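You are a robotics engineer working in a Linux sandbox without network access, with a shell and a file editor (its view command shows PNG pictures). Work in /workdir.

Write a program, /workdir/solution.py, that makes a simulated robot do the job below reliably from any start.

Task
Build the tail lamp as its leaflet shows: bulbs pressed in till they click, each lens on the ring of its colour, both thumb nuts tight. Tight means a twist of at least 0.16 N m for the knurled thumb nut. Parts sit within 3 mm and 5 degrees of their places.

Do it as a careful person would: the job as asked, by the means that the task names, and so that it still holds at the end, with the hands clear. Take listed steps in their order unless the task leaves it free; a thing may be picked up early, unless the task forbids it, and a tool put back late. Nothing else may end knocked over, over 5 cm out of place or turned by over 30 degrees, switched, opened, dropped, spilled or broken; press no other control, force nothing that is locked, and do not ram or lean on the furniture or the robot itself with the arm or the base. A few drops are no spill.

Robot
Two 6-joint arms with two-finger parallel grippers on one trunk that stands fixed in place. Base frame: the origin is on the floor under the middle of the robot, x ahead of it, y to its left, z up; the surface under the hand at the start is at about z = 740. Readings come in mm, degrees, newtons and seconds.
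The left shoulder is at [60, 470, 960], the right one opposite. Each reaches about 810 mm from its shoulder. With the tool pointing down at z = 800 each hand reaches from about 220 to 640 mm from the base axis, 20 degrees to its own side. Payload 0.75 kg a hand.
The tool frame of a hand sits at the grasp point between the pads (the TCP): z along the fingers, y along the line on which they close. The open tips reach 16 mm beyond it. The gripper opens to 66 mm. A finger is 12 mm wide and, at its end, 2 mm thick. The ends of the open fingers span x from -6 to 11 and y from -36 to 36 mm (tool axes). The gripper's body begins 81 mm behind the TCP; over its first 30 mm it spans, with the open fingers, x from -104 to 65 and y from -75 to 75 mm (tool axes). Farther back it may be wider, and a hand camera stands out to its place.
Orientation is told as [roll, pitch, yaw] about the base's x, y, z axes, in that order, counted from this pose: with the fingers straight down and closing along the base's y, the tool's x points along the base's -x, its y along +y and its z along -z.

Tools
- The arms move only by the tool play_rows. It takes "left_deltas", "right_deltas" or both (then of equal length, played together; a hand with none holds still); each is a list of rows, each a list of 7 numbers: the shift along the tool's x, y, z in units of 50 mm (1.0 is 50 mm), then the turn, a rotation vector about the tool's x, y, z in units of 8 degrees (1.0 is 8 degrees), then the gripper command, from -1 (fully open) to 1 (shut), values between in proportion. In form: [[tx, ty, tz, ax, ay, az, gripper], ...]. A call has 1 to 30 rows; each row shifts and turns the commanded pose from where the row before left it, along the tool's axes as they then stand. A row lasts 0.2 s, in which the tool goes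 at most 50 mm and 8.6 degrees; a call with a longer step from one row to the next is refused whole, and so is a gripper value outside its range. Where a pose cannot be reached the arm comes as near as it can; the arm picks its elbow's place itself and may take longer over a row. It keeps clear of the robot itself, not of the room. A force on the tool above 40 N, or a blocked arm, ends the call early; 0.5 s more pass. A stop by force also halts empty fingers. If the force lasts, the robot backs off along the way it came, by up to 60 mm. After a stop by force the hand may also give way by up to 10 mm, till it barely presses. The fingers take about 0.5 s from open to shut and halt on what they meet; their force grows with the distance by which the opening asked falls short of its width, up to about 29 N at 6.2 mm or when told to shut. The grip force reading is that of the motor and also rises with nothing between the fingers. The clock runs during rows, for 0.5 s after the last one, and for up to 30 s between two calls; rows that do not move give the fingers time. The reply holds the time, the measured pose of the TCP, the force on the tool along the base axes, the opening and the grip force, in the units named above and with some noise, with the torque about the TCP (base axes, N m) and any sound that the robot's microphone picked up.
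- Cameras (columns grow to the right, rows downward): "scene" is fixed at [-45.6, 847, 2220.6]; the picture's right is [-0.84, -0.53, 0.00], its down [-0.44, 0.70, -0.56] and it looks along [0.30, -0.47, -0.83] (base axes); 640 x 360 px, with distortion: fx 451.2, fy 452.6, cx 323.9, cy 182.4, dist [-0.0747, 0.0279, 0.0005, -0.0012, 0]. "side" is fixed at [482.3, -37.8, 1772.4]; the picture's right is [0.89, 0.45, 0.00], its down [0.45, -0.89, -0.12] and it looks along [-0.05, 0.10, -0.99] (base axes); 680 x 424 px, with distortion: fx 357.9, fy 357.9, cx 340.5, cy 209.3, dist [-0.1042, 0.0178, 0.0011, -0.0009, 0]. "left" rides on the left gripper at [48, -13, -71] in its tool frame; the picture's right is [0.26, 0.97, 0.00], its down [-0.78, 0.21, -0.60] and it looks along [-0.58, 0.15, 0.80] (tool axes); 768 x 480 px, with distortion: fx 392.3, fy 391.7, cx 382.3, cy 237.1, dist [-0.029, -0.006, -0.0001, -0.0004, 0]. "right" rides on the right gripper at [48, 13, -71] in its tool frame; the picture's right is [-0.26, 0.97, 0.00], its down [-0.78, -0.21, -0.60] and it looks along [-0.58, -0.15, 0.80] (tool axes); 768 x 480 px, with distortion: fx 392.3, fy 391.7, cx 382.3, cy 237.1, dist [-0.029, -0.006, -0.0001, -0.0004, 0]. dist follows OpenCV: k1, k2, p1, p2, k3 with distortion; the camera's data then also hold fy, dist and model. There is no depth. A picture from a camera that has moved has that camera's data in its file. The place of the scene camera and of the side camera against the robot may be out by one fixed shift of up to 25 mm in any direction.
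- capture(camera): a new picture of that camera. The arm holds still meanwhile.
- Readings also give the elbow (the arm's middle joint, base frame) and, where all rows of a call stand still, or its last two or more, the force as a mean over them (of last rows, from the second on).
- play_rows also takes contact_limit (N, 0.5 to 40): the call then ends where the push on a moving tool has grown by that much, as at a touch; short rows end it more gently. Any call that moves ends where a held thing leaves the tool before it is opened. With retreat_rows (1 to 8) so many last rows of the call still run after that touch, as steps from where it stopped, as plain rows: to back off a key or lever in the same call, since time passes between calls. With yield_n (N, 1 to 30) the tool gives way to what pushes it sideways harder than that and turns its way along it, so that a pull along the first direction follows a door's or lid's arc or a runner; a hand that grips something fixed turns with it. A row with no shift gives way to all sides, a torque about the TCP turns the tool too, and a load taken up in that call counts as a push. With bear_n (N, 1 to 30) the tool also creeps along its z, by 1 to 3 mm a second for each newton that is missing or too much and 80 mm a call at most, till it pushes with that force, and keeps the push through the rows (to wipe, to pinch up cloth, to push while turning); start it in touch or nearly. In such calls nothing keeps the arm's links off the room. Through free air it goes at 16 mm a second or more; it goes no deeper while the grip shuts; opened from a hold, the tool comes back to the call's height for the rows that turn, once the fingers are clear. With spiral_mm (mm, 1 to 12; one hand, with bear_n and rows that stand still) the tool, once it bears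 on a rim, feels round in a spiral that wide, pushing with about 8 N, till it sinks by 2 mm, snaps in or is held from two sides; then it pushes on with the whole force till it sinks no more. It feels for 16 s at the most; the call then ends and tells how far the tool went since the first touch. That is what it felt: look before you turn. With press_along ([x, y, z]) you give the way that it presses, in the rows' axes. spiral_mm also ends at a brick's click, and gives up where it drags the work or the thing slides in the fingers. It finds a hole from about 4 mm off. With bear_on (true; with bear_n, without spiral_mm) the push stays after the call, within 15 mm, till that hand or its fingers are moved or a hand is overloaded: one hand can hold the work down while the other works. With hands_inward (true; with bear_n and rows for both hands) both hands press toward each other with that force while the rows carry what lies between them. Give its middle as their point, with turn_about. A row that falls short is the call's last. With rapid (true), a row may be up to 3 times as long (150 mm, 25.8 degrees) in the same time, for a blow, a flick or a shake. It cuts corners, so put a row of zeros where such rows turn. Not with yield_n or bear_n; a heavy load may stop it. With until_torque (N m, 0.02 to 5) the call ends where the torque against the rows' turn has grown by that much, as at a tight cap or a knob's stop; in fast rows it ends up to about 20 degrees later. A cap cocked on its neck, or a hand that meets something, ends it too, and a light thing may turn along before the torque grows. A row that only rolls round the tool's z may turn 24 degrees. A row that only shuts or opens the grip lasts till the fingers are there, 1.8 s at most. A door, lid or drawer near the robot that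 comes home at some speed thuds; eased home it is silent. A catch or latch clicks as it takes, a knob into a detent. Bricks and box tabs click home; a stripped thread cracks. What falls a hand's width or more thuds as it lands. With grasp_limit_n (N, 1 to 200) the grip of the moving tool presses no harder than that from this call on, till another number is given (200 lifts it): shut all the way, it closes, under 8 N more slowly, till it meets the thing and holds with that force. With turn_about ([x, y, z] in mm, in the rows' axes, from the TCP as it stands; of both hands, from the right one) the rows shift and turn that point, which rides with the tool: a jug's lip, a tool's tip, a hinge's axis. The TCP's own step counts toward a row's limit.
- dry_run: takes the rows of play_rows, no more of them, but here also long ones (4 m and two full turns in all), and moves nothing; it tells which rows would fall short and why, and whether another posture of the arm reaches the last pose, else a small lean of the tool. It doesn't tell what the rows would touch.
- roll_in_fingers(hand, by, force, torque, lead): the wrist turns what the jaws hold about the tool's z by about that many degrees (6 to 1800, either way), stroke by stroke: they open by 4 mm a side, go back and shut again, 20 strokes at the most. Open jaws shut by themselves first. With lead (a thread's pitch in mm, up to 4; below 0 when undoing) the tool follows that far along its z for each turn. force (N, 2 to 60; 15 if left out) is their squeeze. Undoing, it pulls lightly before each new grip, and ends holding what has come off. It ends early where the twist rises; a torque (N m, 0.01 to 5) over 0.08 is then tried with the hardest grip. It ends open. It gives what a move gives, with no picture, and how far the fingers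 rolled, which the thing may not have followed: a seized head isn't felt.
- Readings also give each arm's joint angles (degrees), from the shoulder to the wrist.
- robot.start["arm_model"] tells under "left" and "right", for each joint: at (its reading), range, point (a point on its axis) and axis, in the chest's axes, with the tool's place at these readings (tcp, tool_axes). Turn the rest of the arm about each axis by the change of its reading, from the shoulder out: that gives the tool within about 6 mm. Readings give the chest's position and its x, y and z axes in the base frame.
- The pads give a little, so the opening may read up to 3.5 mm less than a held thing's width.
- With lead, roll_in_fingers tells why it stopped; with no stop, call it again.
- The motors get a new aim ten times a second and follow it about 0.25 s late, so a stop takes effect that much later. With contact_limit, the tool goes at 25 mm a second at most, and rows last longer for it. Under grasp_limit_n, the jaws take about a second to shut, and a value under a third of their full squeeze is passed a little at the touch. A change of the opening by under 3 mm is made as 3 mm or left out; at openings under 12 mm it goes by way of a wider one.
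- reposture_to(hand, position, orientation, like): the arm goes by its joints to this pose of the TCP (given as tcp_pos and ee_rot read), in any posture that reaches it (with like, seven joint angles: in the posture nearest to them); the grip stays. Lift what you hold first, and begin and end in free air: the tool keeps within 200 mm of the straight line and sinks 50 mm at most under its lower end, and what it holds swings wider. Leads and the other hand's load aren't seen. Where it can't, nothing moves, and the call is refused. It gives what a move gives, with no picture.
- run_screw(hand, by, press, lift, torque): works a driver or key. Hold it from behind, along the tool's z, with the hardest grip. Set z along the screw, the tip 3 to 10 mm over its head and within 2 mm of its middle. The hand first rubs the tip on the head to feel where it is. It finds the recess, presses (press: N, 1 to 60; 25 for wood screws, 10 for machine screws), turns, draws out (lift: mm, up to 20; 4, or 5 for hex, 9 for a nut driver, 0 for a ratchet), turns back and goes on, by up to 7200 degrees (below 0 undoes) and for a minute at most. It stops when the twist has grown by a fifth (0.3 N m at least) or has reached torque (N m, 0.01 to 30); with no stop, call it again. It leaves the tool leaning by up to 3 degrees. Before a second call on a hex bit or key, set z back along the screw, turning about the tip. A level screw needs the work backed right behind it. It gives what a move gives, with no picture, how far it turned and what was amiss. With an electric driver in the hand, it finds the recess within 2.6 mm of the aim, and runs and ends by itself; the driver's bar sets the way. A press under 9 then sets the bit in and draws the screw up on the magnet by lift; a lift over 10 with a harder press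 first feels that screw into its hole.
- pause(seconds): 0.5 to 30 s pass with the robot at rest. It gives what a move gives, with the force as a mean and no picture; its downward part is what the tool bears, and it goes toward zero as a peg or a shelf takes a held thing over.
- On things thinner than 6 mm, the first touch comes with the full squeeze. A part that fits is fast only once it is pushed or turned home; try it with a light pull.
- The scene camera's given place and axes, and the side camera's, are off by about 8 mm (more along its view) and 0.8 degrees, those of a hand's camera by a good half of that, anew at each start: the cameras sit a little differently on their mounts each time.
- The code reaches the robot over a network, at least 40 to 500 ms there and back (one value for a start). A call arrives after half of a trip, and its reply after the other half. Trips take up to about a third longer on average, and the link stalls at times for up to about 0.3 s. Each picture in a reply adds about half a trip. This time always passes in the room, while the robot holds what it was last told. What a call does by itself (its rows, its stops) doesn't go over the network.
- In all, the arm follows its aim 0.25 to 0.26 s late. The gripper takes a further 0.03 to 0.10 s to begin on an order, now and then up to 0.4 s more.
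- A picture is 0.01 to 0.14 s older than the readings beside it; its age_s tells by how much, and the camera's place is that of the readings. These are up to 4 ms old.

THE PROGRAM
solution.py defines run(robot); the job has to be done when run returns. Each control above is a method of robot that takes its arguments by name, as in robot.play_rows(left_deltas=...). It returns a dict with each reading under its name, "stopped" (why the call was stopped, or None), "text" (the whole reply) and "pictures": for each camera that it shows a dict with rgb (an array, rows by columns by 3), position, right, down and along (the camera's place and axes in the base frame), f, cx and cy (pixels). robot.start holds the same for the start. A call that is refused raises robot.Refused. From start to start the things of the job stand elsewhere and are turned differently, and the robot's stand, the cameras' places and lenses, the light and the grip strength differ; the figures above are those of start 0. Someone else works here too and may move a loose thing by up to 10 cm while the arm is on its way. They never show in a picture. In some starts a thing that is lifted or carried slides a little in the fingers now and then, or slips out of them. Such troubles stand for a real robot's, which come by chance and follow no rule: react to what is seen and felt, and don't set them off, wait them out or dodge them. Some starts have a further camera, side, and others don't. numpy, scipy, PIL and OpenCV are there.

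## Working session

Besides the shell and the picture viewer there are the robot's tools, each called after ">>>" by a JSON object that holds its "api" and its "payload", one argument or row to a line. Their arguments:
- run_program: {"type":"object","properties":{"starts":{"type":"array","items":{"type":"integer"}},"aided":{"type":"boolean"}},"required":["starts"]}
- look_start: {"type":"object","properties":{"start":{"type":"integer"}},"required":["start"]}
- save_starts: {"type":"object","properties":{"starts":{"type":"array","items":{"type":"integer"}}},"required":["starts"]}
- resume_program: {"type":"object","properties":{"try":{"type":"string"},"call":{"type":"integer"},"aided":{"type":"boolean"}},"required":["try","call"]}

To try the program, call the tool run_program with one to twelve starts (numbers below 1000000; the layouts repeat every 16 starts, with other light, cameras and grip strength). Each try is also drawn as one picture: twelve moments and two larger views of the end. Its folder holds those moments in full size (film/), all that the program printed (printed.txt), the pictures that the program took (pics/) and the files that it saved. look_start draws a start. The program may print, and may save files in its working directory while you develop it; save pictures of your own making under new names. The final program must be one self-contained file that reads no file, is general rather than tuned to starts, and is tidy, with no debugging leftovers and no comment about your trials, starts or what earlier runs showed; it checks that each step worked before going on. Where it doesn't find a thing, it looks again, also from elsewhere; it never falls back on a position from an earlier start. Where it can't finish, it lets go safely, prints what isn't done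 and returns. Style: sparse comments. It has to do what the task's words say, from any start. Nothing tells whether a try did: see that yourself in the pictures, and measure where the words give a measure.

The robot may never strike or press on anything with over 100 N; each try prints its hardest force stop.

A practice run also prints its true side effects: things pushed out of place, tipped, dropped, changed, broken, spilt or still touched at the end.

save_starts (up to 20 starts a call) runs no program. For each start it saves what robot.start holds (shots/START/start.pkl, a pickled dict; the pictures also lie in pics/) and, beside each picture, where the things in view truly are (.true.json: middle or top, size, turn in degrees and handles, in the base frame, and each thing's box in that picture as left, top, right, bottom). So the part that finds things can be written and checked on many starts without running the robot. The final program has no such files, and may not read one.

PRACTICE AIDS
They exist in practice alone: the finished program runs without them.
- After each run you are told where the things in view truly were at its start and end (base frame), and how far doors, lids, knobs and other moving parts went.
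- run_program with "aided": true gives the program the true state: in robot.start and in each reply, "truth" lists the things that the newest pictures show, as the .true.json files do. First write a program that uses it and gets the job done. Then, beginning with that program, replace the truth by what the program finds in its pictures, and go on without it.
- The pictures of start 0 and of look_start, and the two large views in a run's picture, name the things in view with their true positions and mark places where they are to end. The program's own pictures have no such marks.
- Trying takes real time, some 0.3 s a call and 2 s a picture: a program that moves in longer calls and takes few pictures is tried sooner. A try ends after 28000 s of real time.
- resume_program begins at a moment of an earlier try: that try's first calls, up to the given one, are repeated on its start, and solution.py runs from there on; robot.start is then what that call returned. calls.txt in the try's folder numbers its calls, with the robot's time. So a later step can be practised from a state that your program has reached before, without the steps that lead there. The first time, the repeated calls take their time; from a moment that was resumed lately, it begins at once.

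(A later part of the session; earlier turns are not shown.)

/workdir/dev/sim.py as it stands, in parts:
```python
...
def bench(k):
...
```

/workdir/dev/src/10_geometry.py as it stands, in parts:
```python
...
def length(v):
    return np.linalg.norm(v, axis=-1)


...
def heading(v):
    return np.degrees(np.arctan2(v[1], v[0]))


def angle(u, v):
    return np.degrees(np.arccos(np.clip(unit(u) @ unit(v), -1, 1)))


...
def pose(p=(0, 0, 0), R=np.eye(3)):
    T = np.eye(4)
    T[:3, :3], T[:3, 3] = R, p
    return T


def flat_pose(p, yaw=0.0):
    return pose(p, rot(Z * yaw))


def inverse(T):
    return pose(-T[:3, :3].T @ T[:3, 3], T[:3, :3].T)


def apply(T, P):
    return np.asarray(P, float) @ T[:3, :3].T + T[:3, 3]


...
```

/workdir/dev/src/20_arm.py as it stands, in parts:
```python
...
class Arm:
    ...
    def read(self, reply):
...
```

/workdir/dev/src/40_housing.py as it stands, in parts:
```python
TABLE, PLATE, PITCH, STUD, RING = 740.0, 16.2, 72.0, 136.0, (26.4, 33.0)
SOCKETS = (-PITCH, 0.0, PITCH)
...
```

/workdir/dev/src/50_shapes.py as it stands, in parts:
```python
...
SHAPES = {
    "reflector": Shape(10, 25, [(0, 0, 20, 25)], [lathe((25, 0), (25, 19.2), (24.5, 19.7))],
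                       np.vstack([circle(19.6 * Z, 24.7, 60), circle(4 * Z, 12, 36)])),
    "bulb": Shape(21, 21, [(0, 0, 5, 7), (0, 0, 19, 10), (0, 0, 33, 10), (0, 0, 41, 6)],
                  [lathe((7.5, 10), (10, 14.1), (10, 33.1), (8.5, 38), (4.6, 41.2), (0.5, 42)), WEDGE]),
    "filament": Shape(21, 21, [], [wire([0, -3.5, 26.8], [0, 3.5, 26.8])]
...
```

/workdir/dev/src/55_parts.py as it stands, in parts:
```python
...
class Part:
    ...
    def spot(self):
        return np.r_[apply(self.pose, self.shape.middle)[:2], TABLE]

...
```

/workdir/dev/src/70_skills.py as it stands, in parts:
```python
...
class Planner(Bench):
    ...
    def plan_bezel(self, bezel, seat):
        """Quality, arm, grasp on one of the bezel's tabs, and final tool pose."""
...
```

```bash
cd /workdir && cat dev/src/30_view.py dev/src/40_housing.py dev/src/50_shapes.py dev/src/55_parts.py
```

```text
def camera_pose(picture):
    u, _, vt = np.linalg.svd(np.stack([picture["right"], picture["down"], picture["along"]], 1))
    return pose(picture["position"], u @ vt)


def sample(image, uv):
    uv = np.asarray(uv, np.float32)
    return cv2.remap(image, uv[..., 0], uv[..., 1], cv2.INTER_LINEAR, borderMode=cv2.BORDER_REPLICATE)


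def finger_points(opening, sections):
    """Corners of both fingers' cross-sections in the tool frame."""
    return np.array([[[x, side * (opening / 2 + y), z] for z, xs, ys in sections for x in xs for y in ys]
                     for side in (-1, 1)])


FINGER = [(16, (-2.5, 9.5), (0, 2)), (3, (-5, 12), (0, 7)), (-12, (-8.5, 15.5), (0.5, 13)),
          (-37, (-14, 21), (2.5, 24)), (-42, (-18, 28), (3, 31)), (-62, (-20, 34), (4, 33))]


class View:
    """A hand camera's picture with its true pose."""

    def __init__(self, picture, arm):
        self.rgb = cv2.GaussianBlur(np.asarray(picture["rgb"], np.float32), (0, 0), 0.7)
        self.tones = 16 * np.sqrt(self.rgb) @ np.float32([[0.3, 1, 0.5], [0.3, 0, -1], [0.3, -1, 0.5]])
        self.focal = np.array([picture["f"], picture.get("fy", picture["f"])])
        self.middle = np.array([picture["cx"], picture["cy"]])
        self.dist = np.array(picture.get("dist", np.zeros(5)), float)
        self.size = np.array(self.rgb.shape[1::-1])
        self.arm, self.reading, self.width = arm, arm.reading, arm.width
        self.update()

    def update(self):
        self.tool = self.arm.corrected(self.reading)
        self.pose = self.tool @ self.arm.camera()
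        self.clear = np.ones(self.rgb.shape[:2], np.uint8)
        for sections in zip(FINGER, FINGER[1:]):
            for corners in finger_points(self.width, sections):
                uv = np.clip(self.project(apply(self.tool, corners)), -4000, 4000).astype(np.int32)
                cv2.fillConvexPoly(self.clear, cv2.convexHull(uv), 0)
        self.clear = cv2.erode(self.clear, np.ones((13, 13), np.uint8), borderValue=0)

    @property
    def eye(self):
        return self.pose[:3, 3]

    def scale(self, point):
        return self.focal[0] / length(point - self.eye)

    def project(self, P):
        c = (np.asarray(P, float) - self.eye) @ self.pose[:3, :3]
        x, y = c[..., 0] / np.maximum(c[..., 2], 1), c[..., 1] / np.maximum(c[..., 2], 1)
        k1, k2, p1, p2, k3 = self.dist
        r = np.minimum(x * x + y * y, 2.0)
        g = 1 + r * (k1 + r * (k2 + r * k3))
        bent = [x * g + 2 * p1 * x * y + p2 * (r + 2 * x * x), y * g + p1 * (r + 2 * y * y) + 2 * p2 * x * y]
        return np.stack(bent, -1) * self.focal + self.middle

    def rays(self, uv):
        K = np.array([[self.focal[0], 0, self.middle[0]], [0, self.focal[1], self.middle[1]], [0, 0, 1]])
        flat = cv2.undistortPoints(np.array(uv, float).reshape(-1, 1, 2), K, self.dist).reshape(-1, 2)
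        return unit(np.c_[flat, np.ones(len(flat))]) @ self.pose[:3, :3].T

    def sees(self, uv):
        uv = np.clip(uv, 0, self.size - 1).astype(int)
        return self.clear[uv[..., 1], uv[..., 0]] > 0

    def outline(self, points, along, out):
        """Pixels of edge points and their outward normals in the picture."""
        uv = self.project(points)
        t = self.project(points + 0.1 * along) - uv
        n = unit(np.c_[t[:, 1], -t[:, 0]])
        return uv, n * np.sign(np.sum(n * (self.project(points + 0.1 * out) - uv), 1))[:, None]


def find_edges(image, uv, normals, reach, contrast):
    """Along each normal, the nearby place where the image falls most steeply."""
    t = np.arange(-reach - 1.5, reach + 1.6, 0.5)
    profile = sample(image, uv[:, None] + normals[:, None] * t[None, :, None])
    fall, t = profile[:, :-2] - profile[:, 2:], t[1:-1]
    if fall.ndim == 3:
        fall = length(fall)
    peaks = (fall[:, 1:-1] >= fall[:, :-2]) & (fall[:, 1:-1] >= fall[:, 2:])
    k = 1 + np.argmax(peaks * (fall * np.exp(-0.5 * (t / reach) ** 2))[:, 1:-1], 1)
    a, b, c = (fall[np.arange(len(k)), k + i] for i in (-1, 0, 1))
    offset = t[k] + 0.25 * np.clip((a - c) / np.minimum(a - 2 * b + c, -1e-6), -2, 2)
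    return uv + normals * offset[:, None], (b > contrast) & (b >= a) & (b >= c)


def circle(centre, radius, n=48, inward=False):
    """Points, tangents and outward directions of a level circle."""
    a = np.arange(n) * 2 * np.pi / n
    out = np.c_[np.cos(a), np.sin(a), 0 * a]
    return np.stack([centre + radius * out, np.cross(Z, out), -out if inward else out], 1)


def moved_edges(T, edges):
    return apply(T, edges[:, 0]), edges[:, 1] @ T[:3, :3].T, edges[:, 2] @ T[:3, :3].T


TABLE, PLATE, PITCH, STUD, RING = 740.0, 16.2, 72.0, 136.0, (26.4, 33.0)
SOCKETS = (-PITCH, 0.0, PITCH)
RINGS = np.vstack([circle([0, y, PLATE], r, 64, r == RING[0]) for y in SOCKETS for r in RING])


def fit_rings(view, housing, spread, reaches=(8, 5, 3, 2, 2)):
    """Fits the housing's pose to its painted rings; returns the pose, its information and the edge count."""
    red, x = np.ascontiguousarray(view.rgb[..., 0]), np.zeros(6)
    for reach in reaches:
        uv, normals = view.outline(*moved_edges(housing @ twist(x), RINGS))
        found, ok = find_edges(red, uv, normals, reach, 14)
        ok &= view.sees(uv)

        def misfit(x):
            return np.sum((view.project(apply(housing @ twist(x), RINGS[ok, 0])) - found[ok]) * normals[ok], 1)
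        x, information = solve(misfit, x, spread, max(reach / 4, 0.4))
    return housing @ twist(x), information, int(np.sum(np.abs(misfit(x)) < 0.7))


def search_rings(view, housing, span, yaws):
    """Coarse search for the row of rings around an expected pose."""
    step = 2.0
    gx, gy = np.meshgrid(np.arange(-span[0] - 50, span[0] + 50, step), np.arange(-span[1] - 130, span[1] + 130, step))
    uv = view.project(apply(housing, np.stack([gx, gy, 0 * gx + PLATE], -1)))
    red = np.log(sample(np.ascontiguousarray(view.rgb[..., 0]), uv) + 10)
    ridges = np.clip(cv2.GaussianBlur(red, (0, 0), 1.0) - cv2.GaussianBlur(red, (0, 0), 3.0), -0.3, 0.4)
    ridges = (ridges * view.sees(uv)).astype(np.float32)
    tx, ty = np.meshgrid(np.arange(-70, 71, step), np.arange(-134, 135, step))
    best = (-np.inf,)
    for scale, yaw in itertools.product((0.86, 0.93, 1.0, 1.08, 1.16), yaws):
        centres = [scale * y * rot(Z * yaw)[:2, 1] for y in SOCKETS]
        bands = sum(np.exp(-0.5 * ((np.hypot(tx - cx, ty - cy) - scale * np.mean(RING)) / 3) ** 2) for cx, cy in centres)
        bands -= cv2.GaussianBlur(bands, (0, 0), 3.0)
        match = cv2.filter2D(ridges, -1, (bands / np.linalg.norm(bands)).astype(np.float32), borderType=cv2.BORDER_CONSTANT)
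        match *= (np.abs(gx) < span[0]) & (np.abs(gy) < span[1])
        k = np.unravel_index(match.argmax(), match.shape)
        best = max(best, (match[k], gx[k], gy[k], yaw, scale))
    _, x, y, yaw, scale = best
    found = housing @ flat_pose([x, y, 0], yaw)
    return shifted(found, (apply(found, Z * PLATE) - view.eye) * (1 / scale - 1))


BIAS_SPREAD = np.array([1.0, 1.0, 1.0, 1.5, 4.0, 4.0, 4.0, 4.0, 4.0, 0.4, 0.4, 0.4, 40.0, 40.0, 8.0, 0.4, 0.4, 5.0])


def calibrate(arm, housing, sightings):
    """Joint offsets, camera mount and stand that explain how the housing looked from each pose."""
    def misfit(bias):
        camera = arm.camera(bias)
        return np.concatenate([whiten @ untwist(inverse(arm.corrected(reading, bias) @ camera @ seen) @ housing)
                               for reading, seen, whiten in sightings])
    arm.bias = solve(misfit, arm.bias, BIAS_SPREAD, soft=None if len(sightings) < 5 else 3.0)[0]
    return np.sqrt(np.mean(misfit(arm.bias).reshape(-1, 6) ** 2, 1))


def sighting(view, found, information):
    noise = 0.25 * np.linalg.inv(information) + np.diag([0.2, 0.2, 0.2, 0.04, 0.04, 0.04]) ** 2
    return view.reading, inverse(view.pose) @ found, np.linalg.cholesky(np.linalg.inv(noise)).T


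def lathe(*profile):
    """Corners of a solid of revolution about z, from (radius, height) pairs."""
    return np.vstack([circle([0, 0, h], r, 40)[:, 0] for r, h in profile])


def wire(start, end):
    along = unit(np.subtract(end, start))
    ring = circle([0, 0, 0], 0.48, 12)[:, 0] @ np.array([X, np.cross(along, X), along])
    return np.vstack([start + ring, end + ring])


def stadium(half, radius, height):
    """Edge points of a level slot shape that runs along y."""
    ends = circle([0, 0, height], radius, 2 * int(radius))
    ends[:, 0, 1] += half * np.sign(ends[:, 0, 1])
    sides = [[[side * radius, y, height], side * Y, side * X] for side in (-1, 1) for y in np.arange(-half, half, 3.0)]
    return np.vstack([ends, sides])


def bezel_face():
    rims = np.vstack([circle([0, y, 8], 35.9, 64) for y in SOCKETS])
    tabs = stadium(STUD, 14.3, 8)
    return np.vstack([rims[np.abs(rims[:, 0, 0]) > 17], tabs[np.abs(tabs[:, 0, 1]) > 107],
                      *[circle([0, y, 8], 30, 56, True) for y in SOCKETS]])


class Shape:
    """A thing as convex pieces (the first in front), lines on its upper side, and upright posts (x, y, top, radius) that fill it."""

    def __init__(self, middle, radius, posts, pieces=(), lines=np.zeros((0, 3, 3))):
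        self.middle, self.radius, self.pieces, self.lines = middle * Z, radius, pieces, lines
        self.filling = np.array(posts, float)
        self.corners = np.vstack(pieces)[::5] if pieces else np.vstack([lines[::6, 0], lines[::6, 0] * [1, 1, 0]])

    def posts(self, T):
        tops, radii = apply(T, self.filling[:, :3]), self.filling[:, 3]
        return np.c_[tops + np.outer(radii * length(T[:2, 2]), Z), radii]

    def hulls(self, view, T):
        for piece in self.pieces:
            uv = view.project(apply(T, piece)).astype(np.float32)
            order = cv2.convexHull(uv, returnPoints=False).ravel()
            yield piece[order], uv[order]

    def edges(self, view, T):
        """Points that show as edges, and their normals in the picture."""
        def depth(hull, uv):
            return np.array([cv2.pointPolygonTest(hull, (float(u), float(v)), True) for u, v in uv])
        hulls = list(self.hulls(view, T))
        uv, across = view.outline(*moved_edges(T, self.lines))
        shown = np.abs(depth(hulls[0][1], uv)) > 1.5 if hulls else np.ones(len(uv), bool)
        points, normals = [self.lines[shown, 0]], [across[shown]]
        for i, (corners, uv) in enumerate(hulls):
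            steps = np.roll(uv, -1, 0) - uv
            ends = np.cumsum(length(steps))
            stations = np.arange(0.5, ends[-1], max(2.5, ends[-1] / 120))
            k = np.searchsorted(ends, stations)
            back = ((ends[k] - stations) / length(steps[k]))[:, None]
            shown = np.ones(len(k), bool)
            for _, other in hulls[:i]:
                shown &= depth(other, uv[k] + (1 - back) * steps[k]) <= 0
            points.append((back * corners[k] + (1 - back) * np.roll(corners, -1, 0)[k])[shown])
            normals.append(unit(steps[k, ::-1] * [1, -1])[shown])
        return np.vstack(points), np.vstack(normals)

    def mask(self, view, T):
        mask = np.zeros(view.clear.shape, np.uint8)
        for _, uv in self.hulls(view, T):
            cv2.fillConvexPoly(mask, np.clip(uv, -4000, 4000).round().astype(np.int32), 1)
        if not self.pieces:
            for point in apply(T, self.lines[:, 0] - 3 * self.lines[:, 2] - 4 * Z):
                u, v = np.clip(view.project(point), -4000, 4000)
                cv2.circle(mask, (int(u), int(v)), int(6 * view.scale(point)), 1, -1)
        return mask


WEDGE = np.array([[i * x, j * y, z] for i in (-1, 1) for j in (-1, 1)
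                  for x, y, z in ((1.5, 7, 0), (2.5, 7, 1), (1.5, 8, 1), (2.5, 7, 10), (1.5, 8, 10))])
SHAPES = {
    "reflector": Shape(10, 25, [(0, 0, 20, 25)], [lathe((25, 0), (25, 19.2), (24.5, 19.7))],
                       np.vstack([circle(19.6 * Z, 24.7, 60), circle(4 * Z, 12, 36)])),
    "bulb": Shape(21, 21, [(0, 0, 5, 7), (0, 0, 19, 10), (0, 0, 33, 10), (0, 0, 41, 6)],
                  [lathe((7.5, 10), (10, 14.1), (10, 33.1), (8.5, 38), (4.6, 41.2), (0.5, 42)), WEDGE]),
    "filament": Shape(21, 21, [], [wire([0, -3.5, 26.8], [0, 3.5, 26.8])]
                      + [wire([0, y, 11], [0, y, 26.8]) for y in (-3.5, 3.5)], circle(10 * Z, 7.5, 60)),
    "lens": Shape(24, 31, [(0, 0, 2, 30.6), (0, 0, 32, 27.7), (0, 0, 40, 25.5), (0, 0, 46, 20), (0, 0, 50, 10)],
                  [lathe((27.7, 2), (27.7, 32), (26.2, 39), (22, 44.7), (15.5, 48.4), (8, 49.7)),
                   lathe((30.6, 0), (30.6, 2))]),
    "nut": Shape(7, 11, [(0, 0, 14.5, 11)], [lathe((11, 0), (11, 14.5))],
                 np.vstack([circle(14.5 * Z, 11, 32), circle(14.5 * Z, 3.2, 24)])),
    "bezel": Shape(4, 37, [(0, y, 8, 37) for y in SOCKETS] + [(0, y, 8, 15) for y in (-STUD, -118, 118, STUD)],
                   lines=bezel_face()),
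    "plate": Shape(8, 43, [(0, y, 16, 43) for y in np.linspace(-113, 113, 11)] + [(-45, PITCH, 20, 16)],
                   [np.vstack([stadium(113, 43, z)[:, 0] for z in (0.5, 15.5)])], RINGS),
    "socket": Shape(6, 12, [(0, 0, 12, 11.8)], lines=circle(12 * Z, 11.5, 32)),
    "stud": Shape(9, 3, [(0, 0, 18, 3)], [lathe((3, 3), (3, 17), (2, 18))]),
}


class Assembly:
    """The housing with whatever has been fitted to it."""

    def __init__(self):
        self.members = ([(SHAPES["plate"], pose())] + [(SHAPES["socket"], pose([0, y, 16])) for y in SOCKETS]
                        + [(SHAPES["stud"], pose([0, y, 16])) for y in (-STUD, STUD)])

    def posts(self, T):
        return np.vstack([shape.posts(T @ seat) for shape, seat in self.members])

    def edges(self, view, T):
        edges = [(seat, *shape.edges(view, T @ seat)) for shape, seat in self.members]
        points, normals = np.vstack([apply(seat, P) for seat, P, _ in edges]), np.vstack([n for _, _, n in edges])
        shown = ~hidden(apply(T, points), view.eye, self.posts(T))
        return points[shown], normals[shown]


class ClearBulb:
    """A bulb from close by, where the filament shows through the glass."""

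    @staticmethod
    def edges(view, T):
        return [np.vstack(arrays) for arrays in zip(SHAPES["bulb"].edges(view, T), SHAPES["filament"].edges(view, T))]


def hidden(points, eye, posts):
    """Which points lie behind or inside one of the posts."""
    rays = (eye - points)[:, None]
    away = posts[:, :3] - points[:, None]
    nearest = np.sum(away[..., :2] * rays[..., :2], -1) / np.sum(rays[..., :2] ** 2, -1)
    share = np.clip(np.minimum(nearest, away[..., 2] / rays[..., 2]), 0, 1)
    return ((length((away - share[..., None] * rays)[..., :2]) < posts[:, 3] - 0.8) & (away[..., 2] > 0.8)).any(1)


def fit_shape(view, shape, T, frame, spread, reaches, posts=np.zeros((0, 4))):
    """Fits a pose to the edges, with that spread of errors in the frame; also returns the share of edges met."""
    x, within = np.zeros(6), inverse(frame) @ T

    def misfit(x):
        return np.sum((view.project(apply(frame @ twist(x) @ within, P[ok])) - found[ok]) * normals[ok], 1)
    for span in reaches:
        T, reach = frame @ twist(x) @ within, max(span * view.scale(frame[:3, 3]), 2)
        P, normals = shape.edges(view, T)
        uv = view.project(apply(T, P))
        shown = view.sees(uv) & ~hidden(apply(T, P), view.eye, posts)
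        found, ok = find_edges(view.tones, uv, normals, reach, 3.0)
        ok &= shown
        x = solve(lambda x: misfit(x) / 2, x, np.array(spread, float), max(reach / 8, 0.3), 2)[0]
    met = np.abs(misfit(x)) < max(1.6, 0.5 * view.scale(frame[:3, 3]))
    return frame @ twist(x) @ within, met.sum() / max(shown.sum(), 40)


def contrast(view, points, across):
    """For each set of edge points, the mean contrast across them."""
    uv = view.project(points)
    steps = length(sample(view.tones, uv + across) - sample(view.tones, uv - across))
    return np.mean(np.minimum(steps, 20) * view.sees(uv), 1)


def slide(view, shape, T, span):
    """The level shift at which a shape's edges meet most contrast."""
    P, normals = shape.edges(view, T)
    steps = np.linspace(-span, span, 21)
    shifts = np.array([[x, y, 0] for x in steps for y in steps])
    across = normals * max(1.5, 0.08 * span * view.scale(T[:3, 3]))
    return shifts[contrast(view, apply(T, P) + shifts[:, None], across).argmax()]


def match(view, shape, T, frame, spread):
    """The pose at which a shape's edges meet most contrast, among random ones of that spread in the frame."""
    P, normals = shape.edges(view, T)
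    P, best, rng = apply(inverse(frame) @ T, P), np.zeros(6), np.random.default_rng(0)
    for share, count in ((1, 3000), (0.35, 1200), (0.12, 600)):
        xs = np.vstack([best, best + share * np.multiply(spread, rng.standard_normal((count, 6)))])
        points = apply(frame, P + xs[:, None, :3] + np.cross(np.radians(xs[:, None, 3:]), P))
        best = xs[np.argmax(contrast(view, points, normals) * (1 - 0.006 * np.sum((xs / spread) ** 2, 1)))]
    return frame @ twist(best) @ inverse(frame) @ T


def refit(view, shape, T, frame, spread, reaches, good):
    """Share of edges met and pose: near T if the share is good there, else the best that wider searches give."""
    options = []
    for doubt in (0, 0.6, 1.5, 3.5):
        guess = match(view, shape, T, frame, np.multiply(spread, doubt)) if doubt else T
        options.append(fit_shape(view, shape, guess, frame, spread, reaches)[::-1])
        if options[-1][0] > good:
            break
    print("   refit", [round(float(o[0]), 2) for o in options], end="")  #D
    return best(options)
LYING = pose([-21, 0, 10], np.stack([Y, Z, X], 1))


class Part:
    """A loose part. A bulb's frame has its origin at the wedge's tip and y along the wedge's width."""

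    def __init__(self, kind, T, score=0.0, colour=None):
        self.kind, self.shape, self.pose, self.colour = kind, SHAPES[kind], T, colour
        self.score = self.edges = score

    @property
    def spot(self):
        return np.r_[apply(self.pose, self.shape.middle)[:2], TABLE]

    @property
    def posts(self):
        return self.shape.posts(self.pose)

    def __str__(self):
        return f"{self.colour} {self.kind}" if self.colour else self.kind


def table_grid(frame, step):
    """The part of the bench top on which loose things can lie."""
    gx, gy = np.meshgrid(np.arange(-250, 180, step), np.arange(-460, 440, step), indexing="ij")
    return apply(frame, np.stack([gx, gy, 0 * gx], -1))


def hues(view, frame):
    """Per pixel: how much redder and greener than the bench's wood it is, and how much brighter."""
    logs = np.log(view.rgb + 8) @ np.float32([[1, -0.5, 0], [0, 1, 1], [-1, -0.5, 0]])
    grid = table_grid(frame, 6).reshape(-1, 3)
    x, y, _ = apply(inverse(frame), grid).T
    uv = view.project(grid)
    wood = view.sees(uv) & (x > -205) & (x < 135) & (np.abs(y) < 335) & (np.hypot(x, np.maximum(np.abs(y) - 113, 0)) > 55)
    values = sample(logs, uv[wood][None])[0] if wood.sum() > 30 else logs[view.clear > 0]
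    values = values[(values[:, 0] > 0.2) & (values[:, 0] < 1.3)]
    return logs - np.median(values, 0).astype(np.float32) if len(values) else logs


def foreign(hue):
    """0 for wood, in light or shade, and 1 for anything else."""
    warm, green = hue[..., 0], hue[..., 1]
    return np.clip(np.maximum.reduce([-warm / 0.2 - 0.35, warm / 0.4 - 0.6, np.abs(green) / 0.06 - 0.7]), 0, 1)


def judge(view, hue, kind, T):
    """Fits a part to the picture near a pose on the table, and scores it by its edges and its colour."""
    part = Part(kind, T)
    spread = [8, 8, 0.01, 0.01, 0.01, 15 if kind == "bulb" else 0.01]
    part.pose, part.edges = fit_shape(view, part.shape, T, pose(part.spot), spread, (3, 2, 1.2, 0.8))
    shown = view.sees(view.project(apply(part.pose, part.shape.corners))).mean()
    mask = part.shape.mask(view, part.pose)
    near, far = (cv2.dilate(mask, np.ones((n, n), np.uint8)) for n in (5, 5 + int(8 * view.scale(part.spot))))
    inner = hue[cv2.erode(mask, np.ones((3, 3), np.uint8)) & view.clear > 0]
    around = hue[(far > near) & (view.clear > 0)]
    if min(len(inner), len(around)) < 30 or shown < 0.6:
        return part
    warm, green, light = np.median(inner, 0)
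    shade = np.percentile(inner[:, 2], 20)
    if kind == "reflector":
        likely = warm < 0.12 and shade < -0.2
    elif kind == "bulb":
        likely = -0.7 < warm < -0.12 and light > -0.08
    elif kind == "lens":
        likely = warm > 0.7 or (warm < -0.12 and shade > -0.5)
        part.colour = "white" if warm < 0 else "red" if green < -0.3 else "orange"
    else:
        hole, face = (np.median(sample(hue, view.project(apply(part.pose, lathe((r, 14.5))))[None])[0], 0) for r in (1.3, 7))
        likely = hole[2] < face[2] - 0.3 and (face[1] > 0.04 or face[2] > 0.15)
    filled = min(foreign(inner).mean() / (0.35 if kind in ("reflector", "nut") else 0.8), 1)
    part.score = likely * part.edges * filled * (1 - 0.7 * foreign(around).mean()) * min(1, shown + 0.25)
    part.evidence = np.array([part.edges, filled, foreign(around).mean(), shown, warm, green, light, likely])  #D
    return part


def find_parts(view, hue, frame, taken):
    """The loose parts that a view shows on the table, away from the posts in taken."""
    grid = table_grid(frame, 2)
    uv = view.project(grid + 10 * Z)
    seen = view.sees(uv).astype(np.float32)
    detail = cv2.morphologyEx(hue[..., 2], cv2.MORPH_GRADIENT, np.ones((3, 3), np.uint8))
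    marks = sample(foreign(hue), uv) * seen
    busy = np.maximum(marks, sample(np.clip(detail / 0.12 - 0.7, 0, 1), uv) * seen)
    steep = length(grid - view.eye) < 1.75 * (view.eye[2] - TABLE)
    radii = 2 * np.hypot(*np.mgrid[-25:26, -25:26])

    def share(r0, r1):
        band = ((radii >= r0) & (radii <= r1)).astype(np.float32)
        return cv2.filter2D(busy, -1, band) / np.maximum(cv2.filter2D(seen, -1, band), 0.6 * band.sum())
    parts = []
    for kinds, blob in ((("nut", "bulb"), share(0, 11) - share(22, 28)), (("reflector", "lens"), share(12, 26) - share(38, 46))):
        for i, j in np.argwhere((blob == cv2.dilate(blob, np.ones((15, 15), np.uint8))) & (blob > 0.3) & steep):
            if gap(grid[i, j], taken) < 6:
                continue
            close = length(grid - grid[i, j]) < 26
            offsets, weights = (grid - grid[i, j])[close, :2], (marks + 0.3 * busy)[close] ** 2 + 1e-4
            yaw = heading(np.linalg.eigh(np.cov(offsets.T, aweights=weights))[1][:, 1])
            for kind in kinds:
                shape, middle = SHAPES[kind], grid[i, j] + 10 * Z
                if kind == "lens":
                    middle += (view.eye - middle) * 14 / (view.eye - middle)[2]
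                place = [*middle[:2], TABLE]
                for T in [flat_pose(place, yaw + turn) @ LYING for turn in (0, 180)] if kind == "bulb" else [pose(place)]:
                    parts.append(judge(view, hue, kind, shifted(T, slide(view, shape, T, 8 + shape.radius / 2.5))))
    return distinct([part for part in parts if part.score > 0.55 and gap(part.spot, taken) > 6])


def gap(points, posts):
    """Level distance from points to the nearest post."""
    return np.min(length(points[..., None, :2] - posts[:, :2]) - posts[:, 3], -1, initial=1000)


def distinct(parts):
    """Of parts that would overlap, the best."""
    kept = []
    for part in sorted(parts, key=lambda part: -part.score):
        if all(length(part.spot - other.spot) > 0.7 * (part.shape.radius + other.shape.radius) for other in kept):
            kept.append(part)
    return kept


def find_bezel(view, frame):
    """The best match for the bezel that lies apart from the housing, with its share of edges as its score."""
    grid = table_grid(frame, 2) + 16 * Z
    uv = view.project(grid)
    x, y, _ = np.moveaxis(apply(inverse(frame), grid), -1, 0)
    marks = (sample(foreign(hues(view, frame)), uv) - 0.3) * view.sees(uv)
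    best = (-np.inf,)
    for yaw in range(-30, 31, 3):
        lines, template = moved_edges(flat_pose([0, 0, 0], yaw), SHAPES["bezel"].lines), np.zeros((171, 171), np.float32)
        for side in (-1, 1):
            cells = np.round((lines[0] + 3 * side * lines[2]) / 2).astype(int) + 85
            np.add.at(template, (cells[:, 0], cells[:, 1]), -side)
        match = cv2.filter2D(marks.astype(np.float32), -1, template, borderType=cv2.BORDER_CONSTANT) * (np.abs(x) > 60)
        best = max(best, (match.max(), match.argmax(), yaw))
    T = flat_pose(grid.reshape(-1, 3)[best[1]] - 8 * Z, heading(frame[:3, 0]) + best[2])
    options = []
    for y in SOCKETS:
        guess = T @ pose(y * Y)
        found, share = fit_shape(view, SHAPES["bezel"], guess, guess, [6, 6, 1, 0.01, 0.01, 3], (4, 3, 2, 1.2, 0.8))
        shown = view.sees(view.project(apply(found, SHAPES["bezel"].corners))).mean()
        options.append(Part("bezel", found, share * min(1, shown + 0.3)))
    return max(options, key=lambda part: part.score)
```

```bash
cd /workdir && cat dev/ed.py dev/res.py dev/build.py dev/sim.py dev/p3.py dev/h.py dev/v.py dev/lib.py; ls runs | tail -8; cat runs/012_start10/out.txt | tail -30
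```

```text
def sub(p,*pairs):
    import glob
    p=glob.glob('/workdir/dev/src/'+p+'*')[0] if p[0].isdigit() else '/workdir/'+p; s=open(p).read()
    for a,b in zip(pairs[::2],pairs[1::2]):
        if isinstance(a,tuple): i=s.index(a[0]); j=s.index(a[1],i) if a[1] else len(s); s=s[:i]+b+s[j:]; continue
        assert a in s,a
        s=s.replace(a,b)
    open(p,'w').write(s)
# usage: res.py run checkpoint-name|view-index -> writes tmp/resume.py
import sys,pickle,glob,base64,zlib
d=glob.glob(f'/workdir/runs/{sys.argv[1]}')[0]; D=pickle.load(open(d+'/log.pkl','rb'))
blob=D['views'][int(sys.argv[2])]['state'] if sys.argv[2].isdigit() else dict(D['checks'])[sys.argv[2]]
open('/workdir/tmp/resume.py','w').write(f'RESUME = {base64.b64encode(zlib.compress(blob))!r}\n'); print('resume',d,'call',pickle.loads(blob)['calls'])
import sys,glob,re
src=''.join(open(f).read() for f in sorted(glob.glob('/workdir/dev/src/*.py')))
if len(sys.argv)==1: src=''.join(l for l in src.splitlines(True) if not l.rstrip().endswith('#D'))
for f in sys.argv[1:]: src+='\n'+open(f).read()
open('/workdir/solution.py','w').write(src.rstrip()+'\n')
# offline smoke test: planning on a synthetic bench
exec(open('/workdir/dev/lib.py').read())
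A=pickle.load(open('/workdir/tmp/all.pkl','rb'))
def bench(k):
    if 0 not in _starts: fake_arm(0,'left')
    b=Job(types.SimpleNamespace(start=_starts[0])); L=A[k]
    h=[t for t in L if 'housing' in t['name']][0]; b.frame=b.housing=flat_pose([*h['centre'][:2],740],h['yaw']+90)@flat_pose([5,0,0])
    for t in L:
        n=t['name']; c=[*t['centre'][:2],740]
        if 'bulb' in n: b.parts.append(Part('bulb',flat_pose(c,t['yaw']+180)@LYING,1))
        elif 'bezel' in n: b.parts.append(Part('bezel',flat_pose([*c[:2],748],t['yaw']+90),1))
        elif 'thumb' in n: b.parts.append(Part('nut',pose(c),1))
        elif 'lens' in n: b.parts.append(Part('lens',pose(c),1,n.split()[0]))
        elif 'reflector' in n: b.parts.append(Part('reflector',pose(c),1))
    x,y,_=np.moveaxis(apply(inverse(b.frame),table_grid(b.frame,CELL)),-1,0); b.bare=(x>-225)&(y<395)
    for a in b.arms: a.reading=b.rest(a); a.resync()
    return b
exec(open('/workdir/dev/sim.py').read())
for k in map(int,sys.argv[1:]):
    b=bench(k); t=time.time(); out=[]
    for kind in ('reflector','bulb','lens'):
        for y,col in zip(SOCKETS[::-1],('orange','red','white')):
            seat=np.array([0,y,18. if kind=='bulb' else 16.])
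            plan=(lambda p:b.plan_bulb(p,b.housing@pose(seat))) if kind=='bulb' else (lambda p:b.plan_move(p,apply(b.housing,seat),b.arms))
            parts=[p for p in b.parts if p.kind==kind and (kind!='lens' or p.colour==col)]
            P=best((*plan(p),p) for p in parts); s=f'{P[0]:.1f}'
            if P[0]<0:
                R=best((*b.plan_relay(p,plan),p) for p in parts); s+=f'>{R[0]:.1f}'
                if R[0]>P[0]: P=R
            out.append(s); b.parts.remove(P[-1]); b.lamp.members.append((SHAPES[kind],pose(seat)))
        out.append('|')
    print(k,*out,round(time.time()-t),flush=True)
# usage: h.py cols scale run:idx ...   overlays the state after that view
exec(open('/workdir/dev/lib.py').read())
ims=[]
for a in sys.argv[3:]:
    name,i=a.split(':'); r=Run(name); i=int(i)%len(r.views); v=r.view(i); b=bench_at(r,min(i+1,len(r.views)-1)); arm=getattr(b,v.e['side']); c=canvas(v)
    if not arm.load: arm=getattr(bench_at(r,i),v.e['side'])
    if arm.load: fit_pic(v,arm.load.shape,v.tool@arm.held,c=c)
    b0=bench_at(r,i); b.lamp=b0.lamp
    fit_pic(v,b.lamp,b.housing,c=c,col=(255,255,0))
    im=c[0][::-1,::-1].copy(); cv2.putText(im,f"{name[-4:]} {i} c{v.e['call']} {v.e['tag'][1]}",(5,22),0,0.7,(0,255,255),2); ims.append(im)
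mont(ims,int(sys.argv[1]),'tmp/a.png',float(sys.argv[2]))
# usage: v.py run cols scale idx|tag ...
exec(open('/workdir/dev/lib.py').read())
r=Run(sys.argv[1]); idx=[]
for a in sys.argv[4:]:
    if ':' in a: lo,hi=a.split(':'); idx+=list(range(len(r.views)))[int(lo) if lo else None:int(hi) if hi else None]
    elif a.lstrip('-').isdigit(): idx.append(int(a)%len(r.views))
    else: idx+=r.find(*a.split(','))
ims=[]
for i in idx:
    im=cv2.imread(r.files[i][:-4]+'png')[::-1,::-1].copy(); e=r.views[i]
    cv2.putText(im,f"{i} c{e['call']} {e['side'][0]} {' '.join(e['tag'][:2])} {e['note'] or ''}",(5,22),0,0.75,(0,255,255),2); ims.append(im)
mont(ims,int(sys.argv[2]),'/workdir/tmp/a.png',float(sys.argv[3]))
import glob,pickle,sys,types,time
sys.path.insert(0,'/workdir'); sys.path.insert(0,'/workdir/dev')
for f in sorted(glob.glob('/workdir/dev/src/*.py')): exec(compile(open(f).read(),f,'exec'))
from tools_mont import mont
np.set_printoptions(precision=2,suppress=True,linewidth=200)
def fake_arm(start,side): return Arm(types.SimpleNamespace(start=pickle.load(open(f'/workdir/shots/{start}/start.pkl','rb'))),side)
def old_view(arm,e):
    arm.reading=camera_pose(e['pic'])@inverse(arm.mount); arm.width=e['r'][arm.side+'_width']; v=View(e['pic'],arm); v.raw=e['pic']['rgb']; return v
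def canvas(v,s=1,box=None):
    im=v.raw[:,:,::-1] if hasattr(v,'raw') else v.rgb[:,:,::-1].astype(np.uint8)
    box=box or (0,0,*v.size); x0,y0,x1,y1=box
    M=np.array([[s,0,(0.5-x0)*s-.5],[0,s,(0.5-y0)*s-.5]]); return cv2.warpAffine(im,M,(int((x1-x0)*s),int((y1-y0)*s)),flags=cv2.INTER_CUBIC),M
def dots(c,uv,col=(0,255,0),r=6):
    im,M=c
    for u in np.reshape(uv,(-1,2))@M[:,:2].T+M[:,2]:
        if np.abs(u).max()<3000: cv2.circle(im,tuple(np.round(u*8).astype(int)),r,col,-1,cv2.LINE_AA,3)
    return c
def label(c,t): cv2.putText(c[0],str(t),(4,16),0,0.5,(0,255,255),1,cv2.LINE_AA); return c
def around(v,P,half):
    u=v.project(P).round().astype(int); return (u[0]-half,u[1]-half,u[0]+half,u[1]+half)
import json,os
class Run:
    def __init__(self,name):
        self.dir=glob.glob(f'/workdir/runs/{name}*')[0] if not name.startswith('/') else name; self.name=os.path.basename(self.dir)
        self.start=int(self.name.split('start')[1]); D=pickle.load(open(self.dir+'/log.pkl','rb')); self.__dict__.update(D)
        self.files=[f for f in sorted(glob.glob(self.dir+'/pics/*.json'),key=lambda f:int(os.path.basename(f).split('_')[0])) if not os.path.basename(f).startswith('000') and 'true' not in f and ('left' in f or 'right' in f)]
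    def find(self,*tags): return [i for i,e in enumerate(self.views) if all(t in e['tag'] for t in tags)]
    def view(self,i,final=False):
        e=self.views[i]; p=json.load(open(self.files[i])); p['rgb']=cv2.imread(self.files[i][:-4]+'png')[:,:,::-1].copy()
        a=fake_arm(0,e['side']); a.mount=e['mount']; a.bias=self.bias[e['side']] if final else e['bias']; a.reading=camera_pose(p)@inverse(a.mount); a.width=e['width']
        v=View(p,a); v.raw=p['rgb']; v.e=e; v.index=i; return v
    def to_true(self):
        h=[t for t in self.truth if 'housing' in t['name']][0]
        return flat_pose([*h['centre'][:2],740],h['yaw']+90)@flat_pose([5,0,0])@inverse(self.housing)
_starts={}
def fake_arm(start,side):
    if start not in _starts: _starts[start]=pickle.load(open(f'/workdir/shots/{start}/start.pkl','rb'))
    return Arm(types.SimpleNamespace(start=_starts[start]),side)
def state_of(r,i):
    return pickle.loads(r.views[i]['state'])
def bench_at(r,i):
    g={}; src=open('/workdir/dev/log.py').read(); src=src[src.index('def restore'):src.index('def checkpoint')]; exec(src,globals())
    fake_arm(0,'left'); b=[c for c in globals().values() if isinstance(c,type) and issubclass(c,Bench)][-1](types.SimpleNamespace(start=_starts[0])); restore(b,state_of(r,i)); return b
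def fit_pic(v,shape,T,s=2,half=None,col=(0,255,0),c=None):
    c=c or canvas(v,s,around(v,apply(T,getattr(shape,'middle',0*Z)),half) if half else None); P,n=shape.edges(v,T); uv=v.project(apply(T,P)); return dots(c,uv[v.sees(uv)],col,7)
009_start9
010_start13
010_start4
010_start9
011_start9
012_start0
012_start10
012_start9
   entry [-0.3   0.12  0.08  0.01  0.03 -0.08] [ 0.9  0.4 -1.8]
   down [-0.68 -0.8  19.01 -0.08  0.04  0.1 ] [-3.7 -3.8  2.2]
   down [ 0.8   1.1  18.61  0.28 -0.15  0.14] [-4.4 -4.2  3.5]
  view 100 c445 r look_at_load insert
   in hand 0.93 [ 0.06 -0.12  0.05 -0.42 -0.16  0.62]
   lamp 1 0.78 [ 0.25  0.06  0.46  0.01  0.01 -0.01]
   entry [-0.43 -0.04 -1.29 -0.01  0.26  0.31] [ 0.5 -1.3 -1.7]
   down [ 0.36  1.06 19.86  0.29 -0.24 -0.31] [-0.9  0.3  1.5]
   down [ 0.93  2.01 18.78  0.52 -0.43 -0.19] [0.1 0.2 2.8]
  view 101 c453 r look_at_load insert
   in hand 0.92 [ 0.15  0.02  0.07  0.09 -0.56 -0.92]
   lamp 1 0.79 [ 0.42 -0.06  0.27  0.01  0.01 -0.07]
   entry [-0.44 -1.5  -0.45 -0.32  0.21 -0.18] [ 0.2  0.9 -0.3]
   down [ 0.28  1.11 18.54  0.11 -0.15  0.26] [-2.4 -2.9  2. ]
   down [ 1.15  1.79 16.79  0.37 -0.49 -0.14] [0.7 1.7 2.5]
Traceback (most recent call last):
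  File "solution.py", line 1465, in logged
    job(Proxy(robot))
    ~~~^^^^^^^^^^^^^^
  File "solution.py", line 1502, in job
    for y in SOCKETS[::-1]: attempt(b.fit_round, 'lens', y, b.ring_colours()[y])
                            ~~~~~~~^^^^^^^^^^^^^^^^^^^^^^^^^^^^^^^^^^^^^^^^^^^^^
  File "solution.py", line 1497, in attempt
    f(*a)
    ~^^^^
  File "solution.py", line 1400, in fit_round
    seat = self.insert(arm, target, seat)
  File "solution.py", line 1315, in insert
    raise Trouble(f"the {arm.load} did not go in")
<run_path>.Trouble: the red lens did not go in
```

View /workdir/start0/pics/000_side.png

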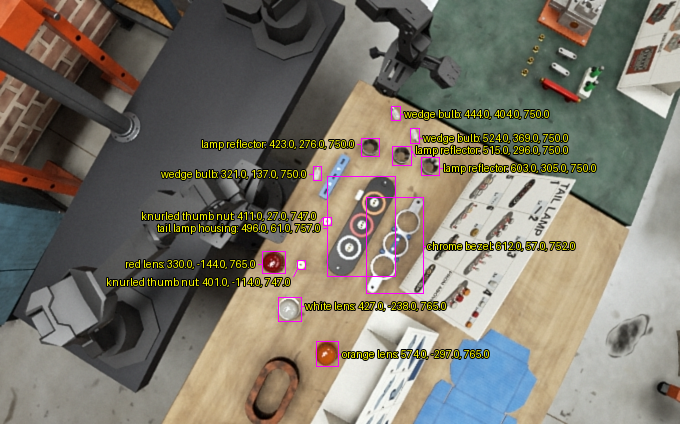

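```bash
cd /workdir && python - <<'E'
exec(open('/workdir/dev/sim.py').read())
for k in range(16):
    b=bench(k); bz=[p for p in b.parts if p.kind=='bezel'][0]
    for y in SOCKETS: b.lamp.members.append((SHAPES['lens'],pose([0,y,16])))
    b.parts=[p for p in b.parts if p.kind in('bezel','nut')]
    yaw=heading((inverse(b.housing)@bz.pose)[:3,0])
    q,*r=b.plan_bezel(bz,b.housing@flat_pose([0,0,18],180*round(yaw/180)))
    print(k,'H',b.housing[:2,3],round(heading(b.housing[:3,0])),'bz',apply(inverse(b.housing),bz.spot)[:2],round(yaw),'q',round(q,1),r[0].side,'lean',round(angle(r[1][:3,2],-Z)),
      'studs',[[int(length((apply(b.housing,[0,y,0])-a.shoulder)[:2])) for a in b.arms] for y in (-STUD,STUD)],'nuts',[p.spot[:2].round() for p in b.parts if p.kind=='nut'])
E
```

```text
0 H [501.    60.83] -2 bz [111.07   0.05] 0 q -12.0 left lean 35 studs [[698, 588], [522, 802]] nuts [array([ 401., -114.]), array([411.,  27.])]
1 H [481.99  -9.65] 4 bz [100.72   6.64] -1 q -11.7 right lean 30 studs [[751, 539], [537, 724]] nuts [array([ 332., -212.]), array([314., -56.])]
2 H [411.99   0.65] -4 bz [119.37 -15.36] -1 q -30.8 right lean 10 studs [[695, 479], [491, 705]] nuts [array([ 468., -229.]), array([ 221., -336.])]
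3 H [454.92  28.13] -10 bz [119.02  -6.56] 4 q -11.3 left lean 30 studs [[685, 520], [519, 758]] nuts [array([ 518., -178.]), array([ 289., -135.])]
4 H [487. -51.] 0 bz [99. 52.] 0 q -12.1 left lean 20 studs [[783, 512], [574, 700]] nuts [array([392., 148.]), array([296., -15.])]
5 H [423.99 106.35] 4 bz [99.49 17.75] 2 q -8.5 left lean 10 studs [[623, 577], [421, 795]] nuts [array([459., 300.]), array([ 470., -108.])]
6 H [496. 126.] 0 bz [116. -12.] 4 q -19.6 left lean 20 studs [[648, 633], [483, 852]] nuts [array([491., 358.]), array([ 440., -249.])]
7 H [419.95  25.7 ] 8 bz [109.44 110.14] -2 q -19.2 right lean 45 studs [[691, 523], [460, 716]] nuts [array([372., 386.]), array([254., -58.])]
8 H [427.   -55.09] -1 bz [97.12 -6.22] 1 q -8.8 left lean 15 studs [[754, 459], [536, 663]] nuts [array([ 374., -262.]), array([315., 124.])]
9 H [404.    -5.91] 1 bz [117.03   0.87] 0 q -30.9 right lean 10 studs [[703, 477], [481, 690]] nuts [array([305., -70.]), array([238., -18.])]
10 H [439.    15.09] 1 bz [105.66  37.07] 0 q -14.2 right lean 15 studs [[703, 517], [493, 726]] nuts [array([407., 248.]), array([ 517., -213.])]
11 H [415.97  53.48] -6 bz [107.38  -7.29] 1 q -18.8 left lean 10 studs [[649, 517], [464, 755]] nuts [array([311.,  63.]), array([228., -29.])]
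12 H [ 469.99 -107.26] -3 bz [117.2   -0.61] 0 q -25.5 left lean 10 studs [[819, 462], [607, 650]] nuts [array([ 305., -376.]), array([ 480., -341.])]
13 H [396.97 103.52] 6 bz [108.11  -4.85] -1 q -12.6 right lean 25 studs [[612, 561], [397, 778]] nuts [array([ 273., -176.]), array([274.,  78.])]
14 H [450.99  64.65] -4 bz [103.11 -26.52] 0 q -17.0 left lean 10 studs [[661, 552], [482, 780]] nuts [array([ 399., -150.]), array([301., -67.])]
15 H [412.99 -24.26] -3 bz [117.67  -9.59] 0 q -11.2 left lean 10 studs [[718, 464], [508, 684]] nuts [array([285., -60.]), array([ 324., -230.])]
```

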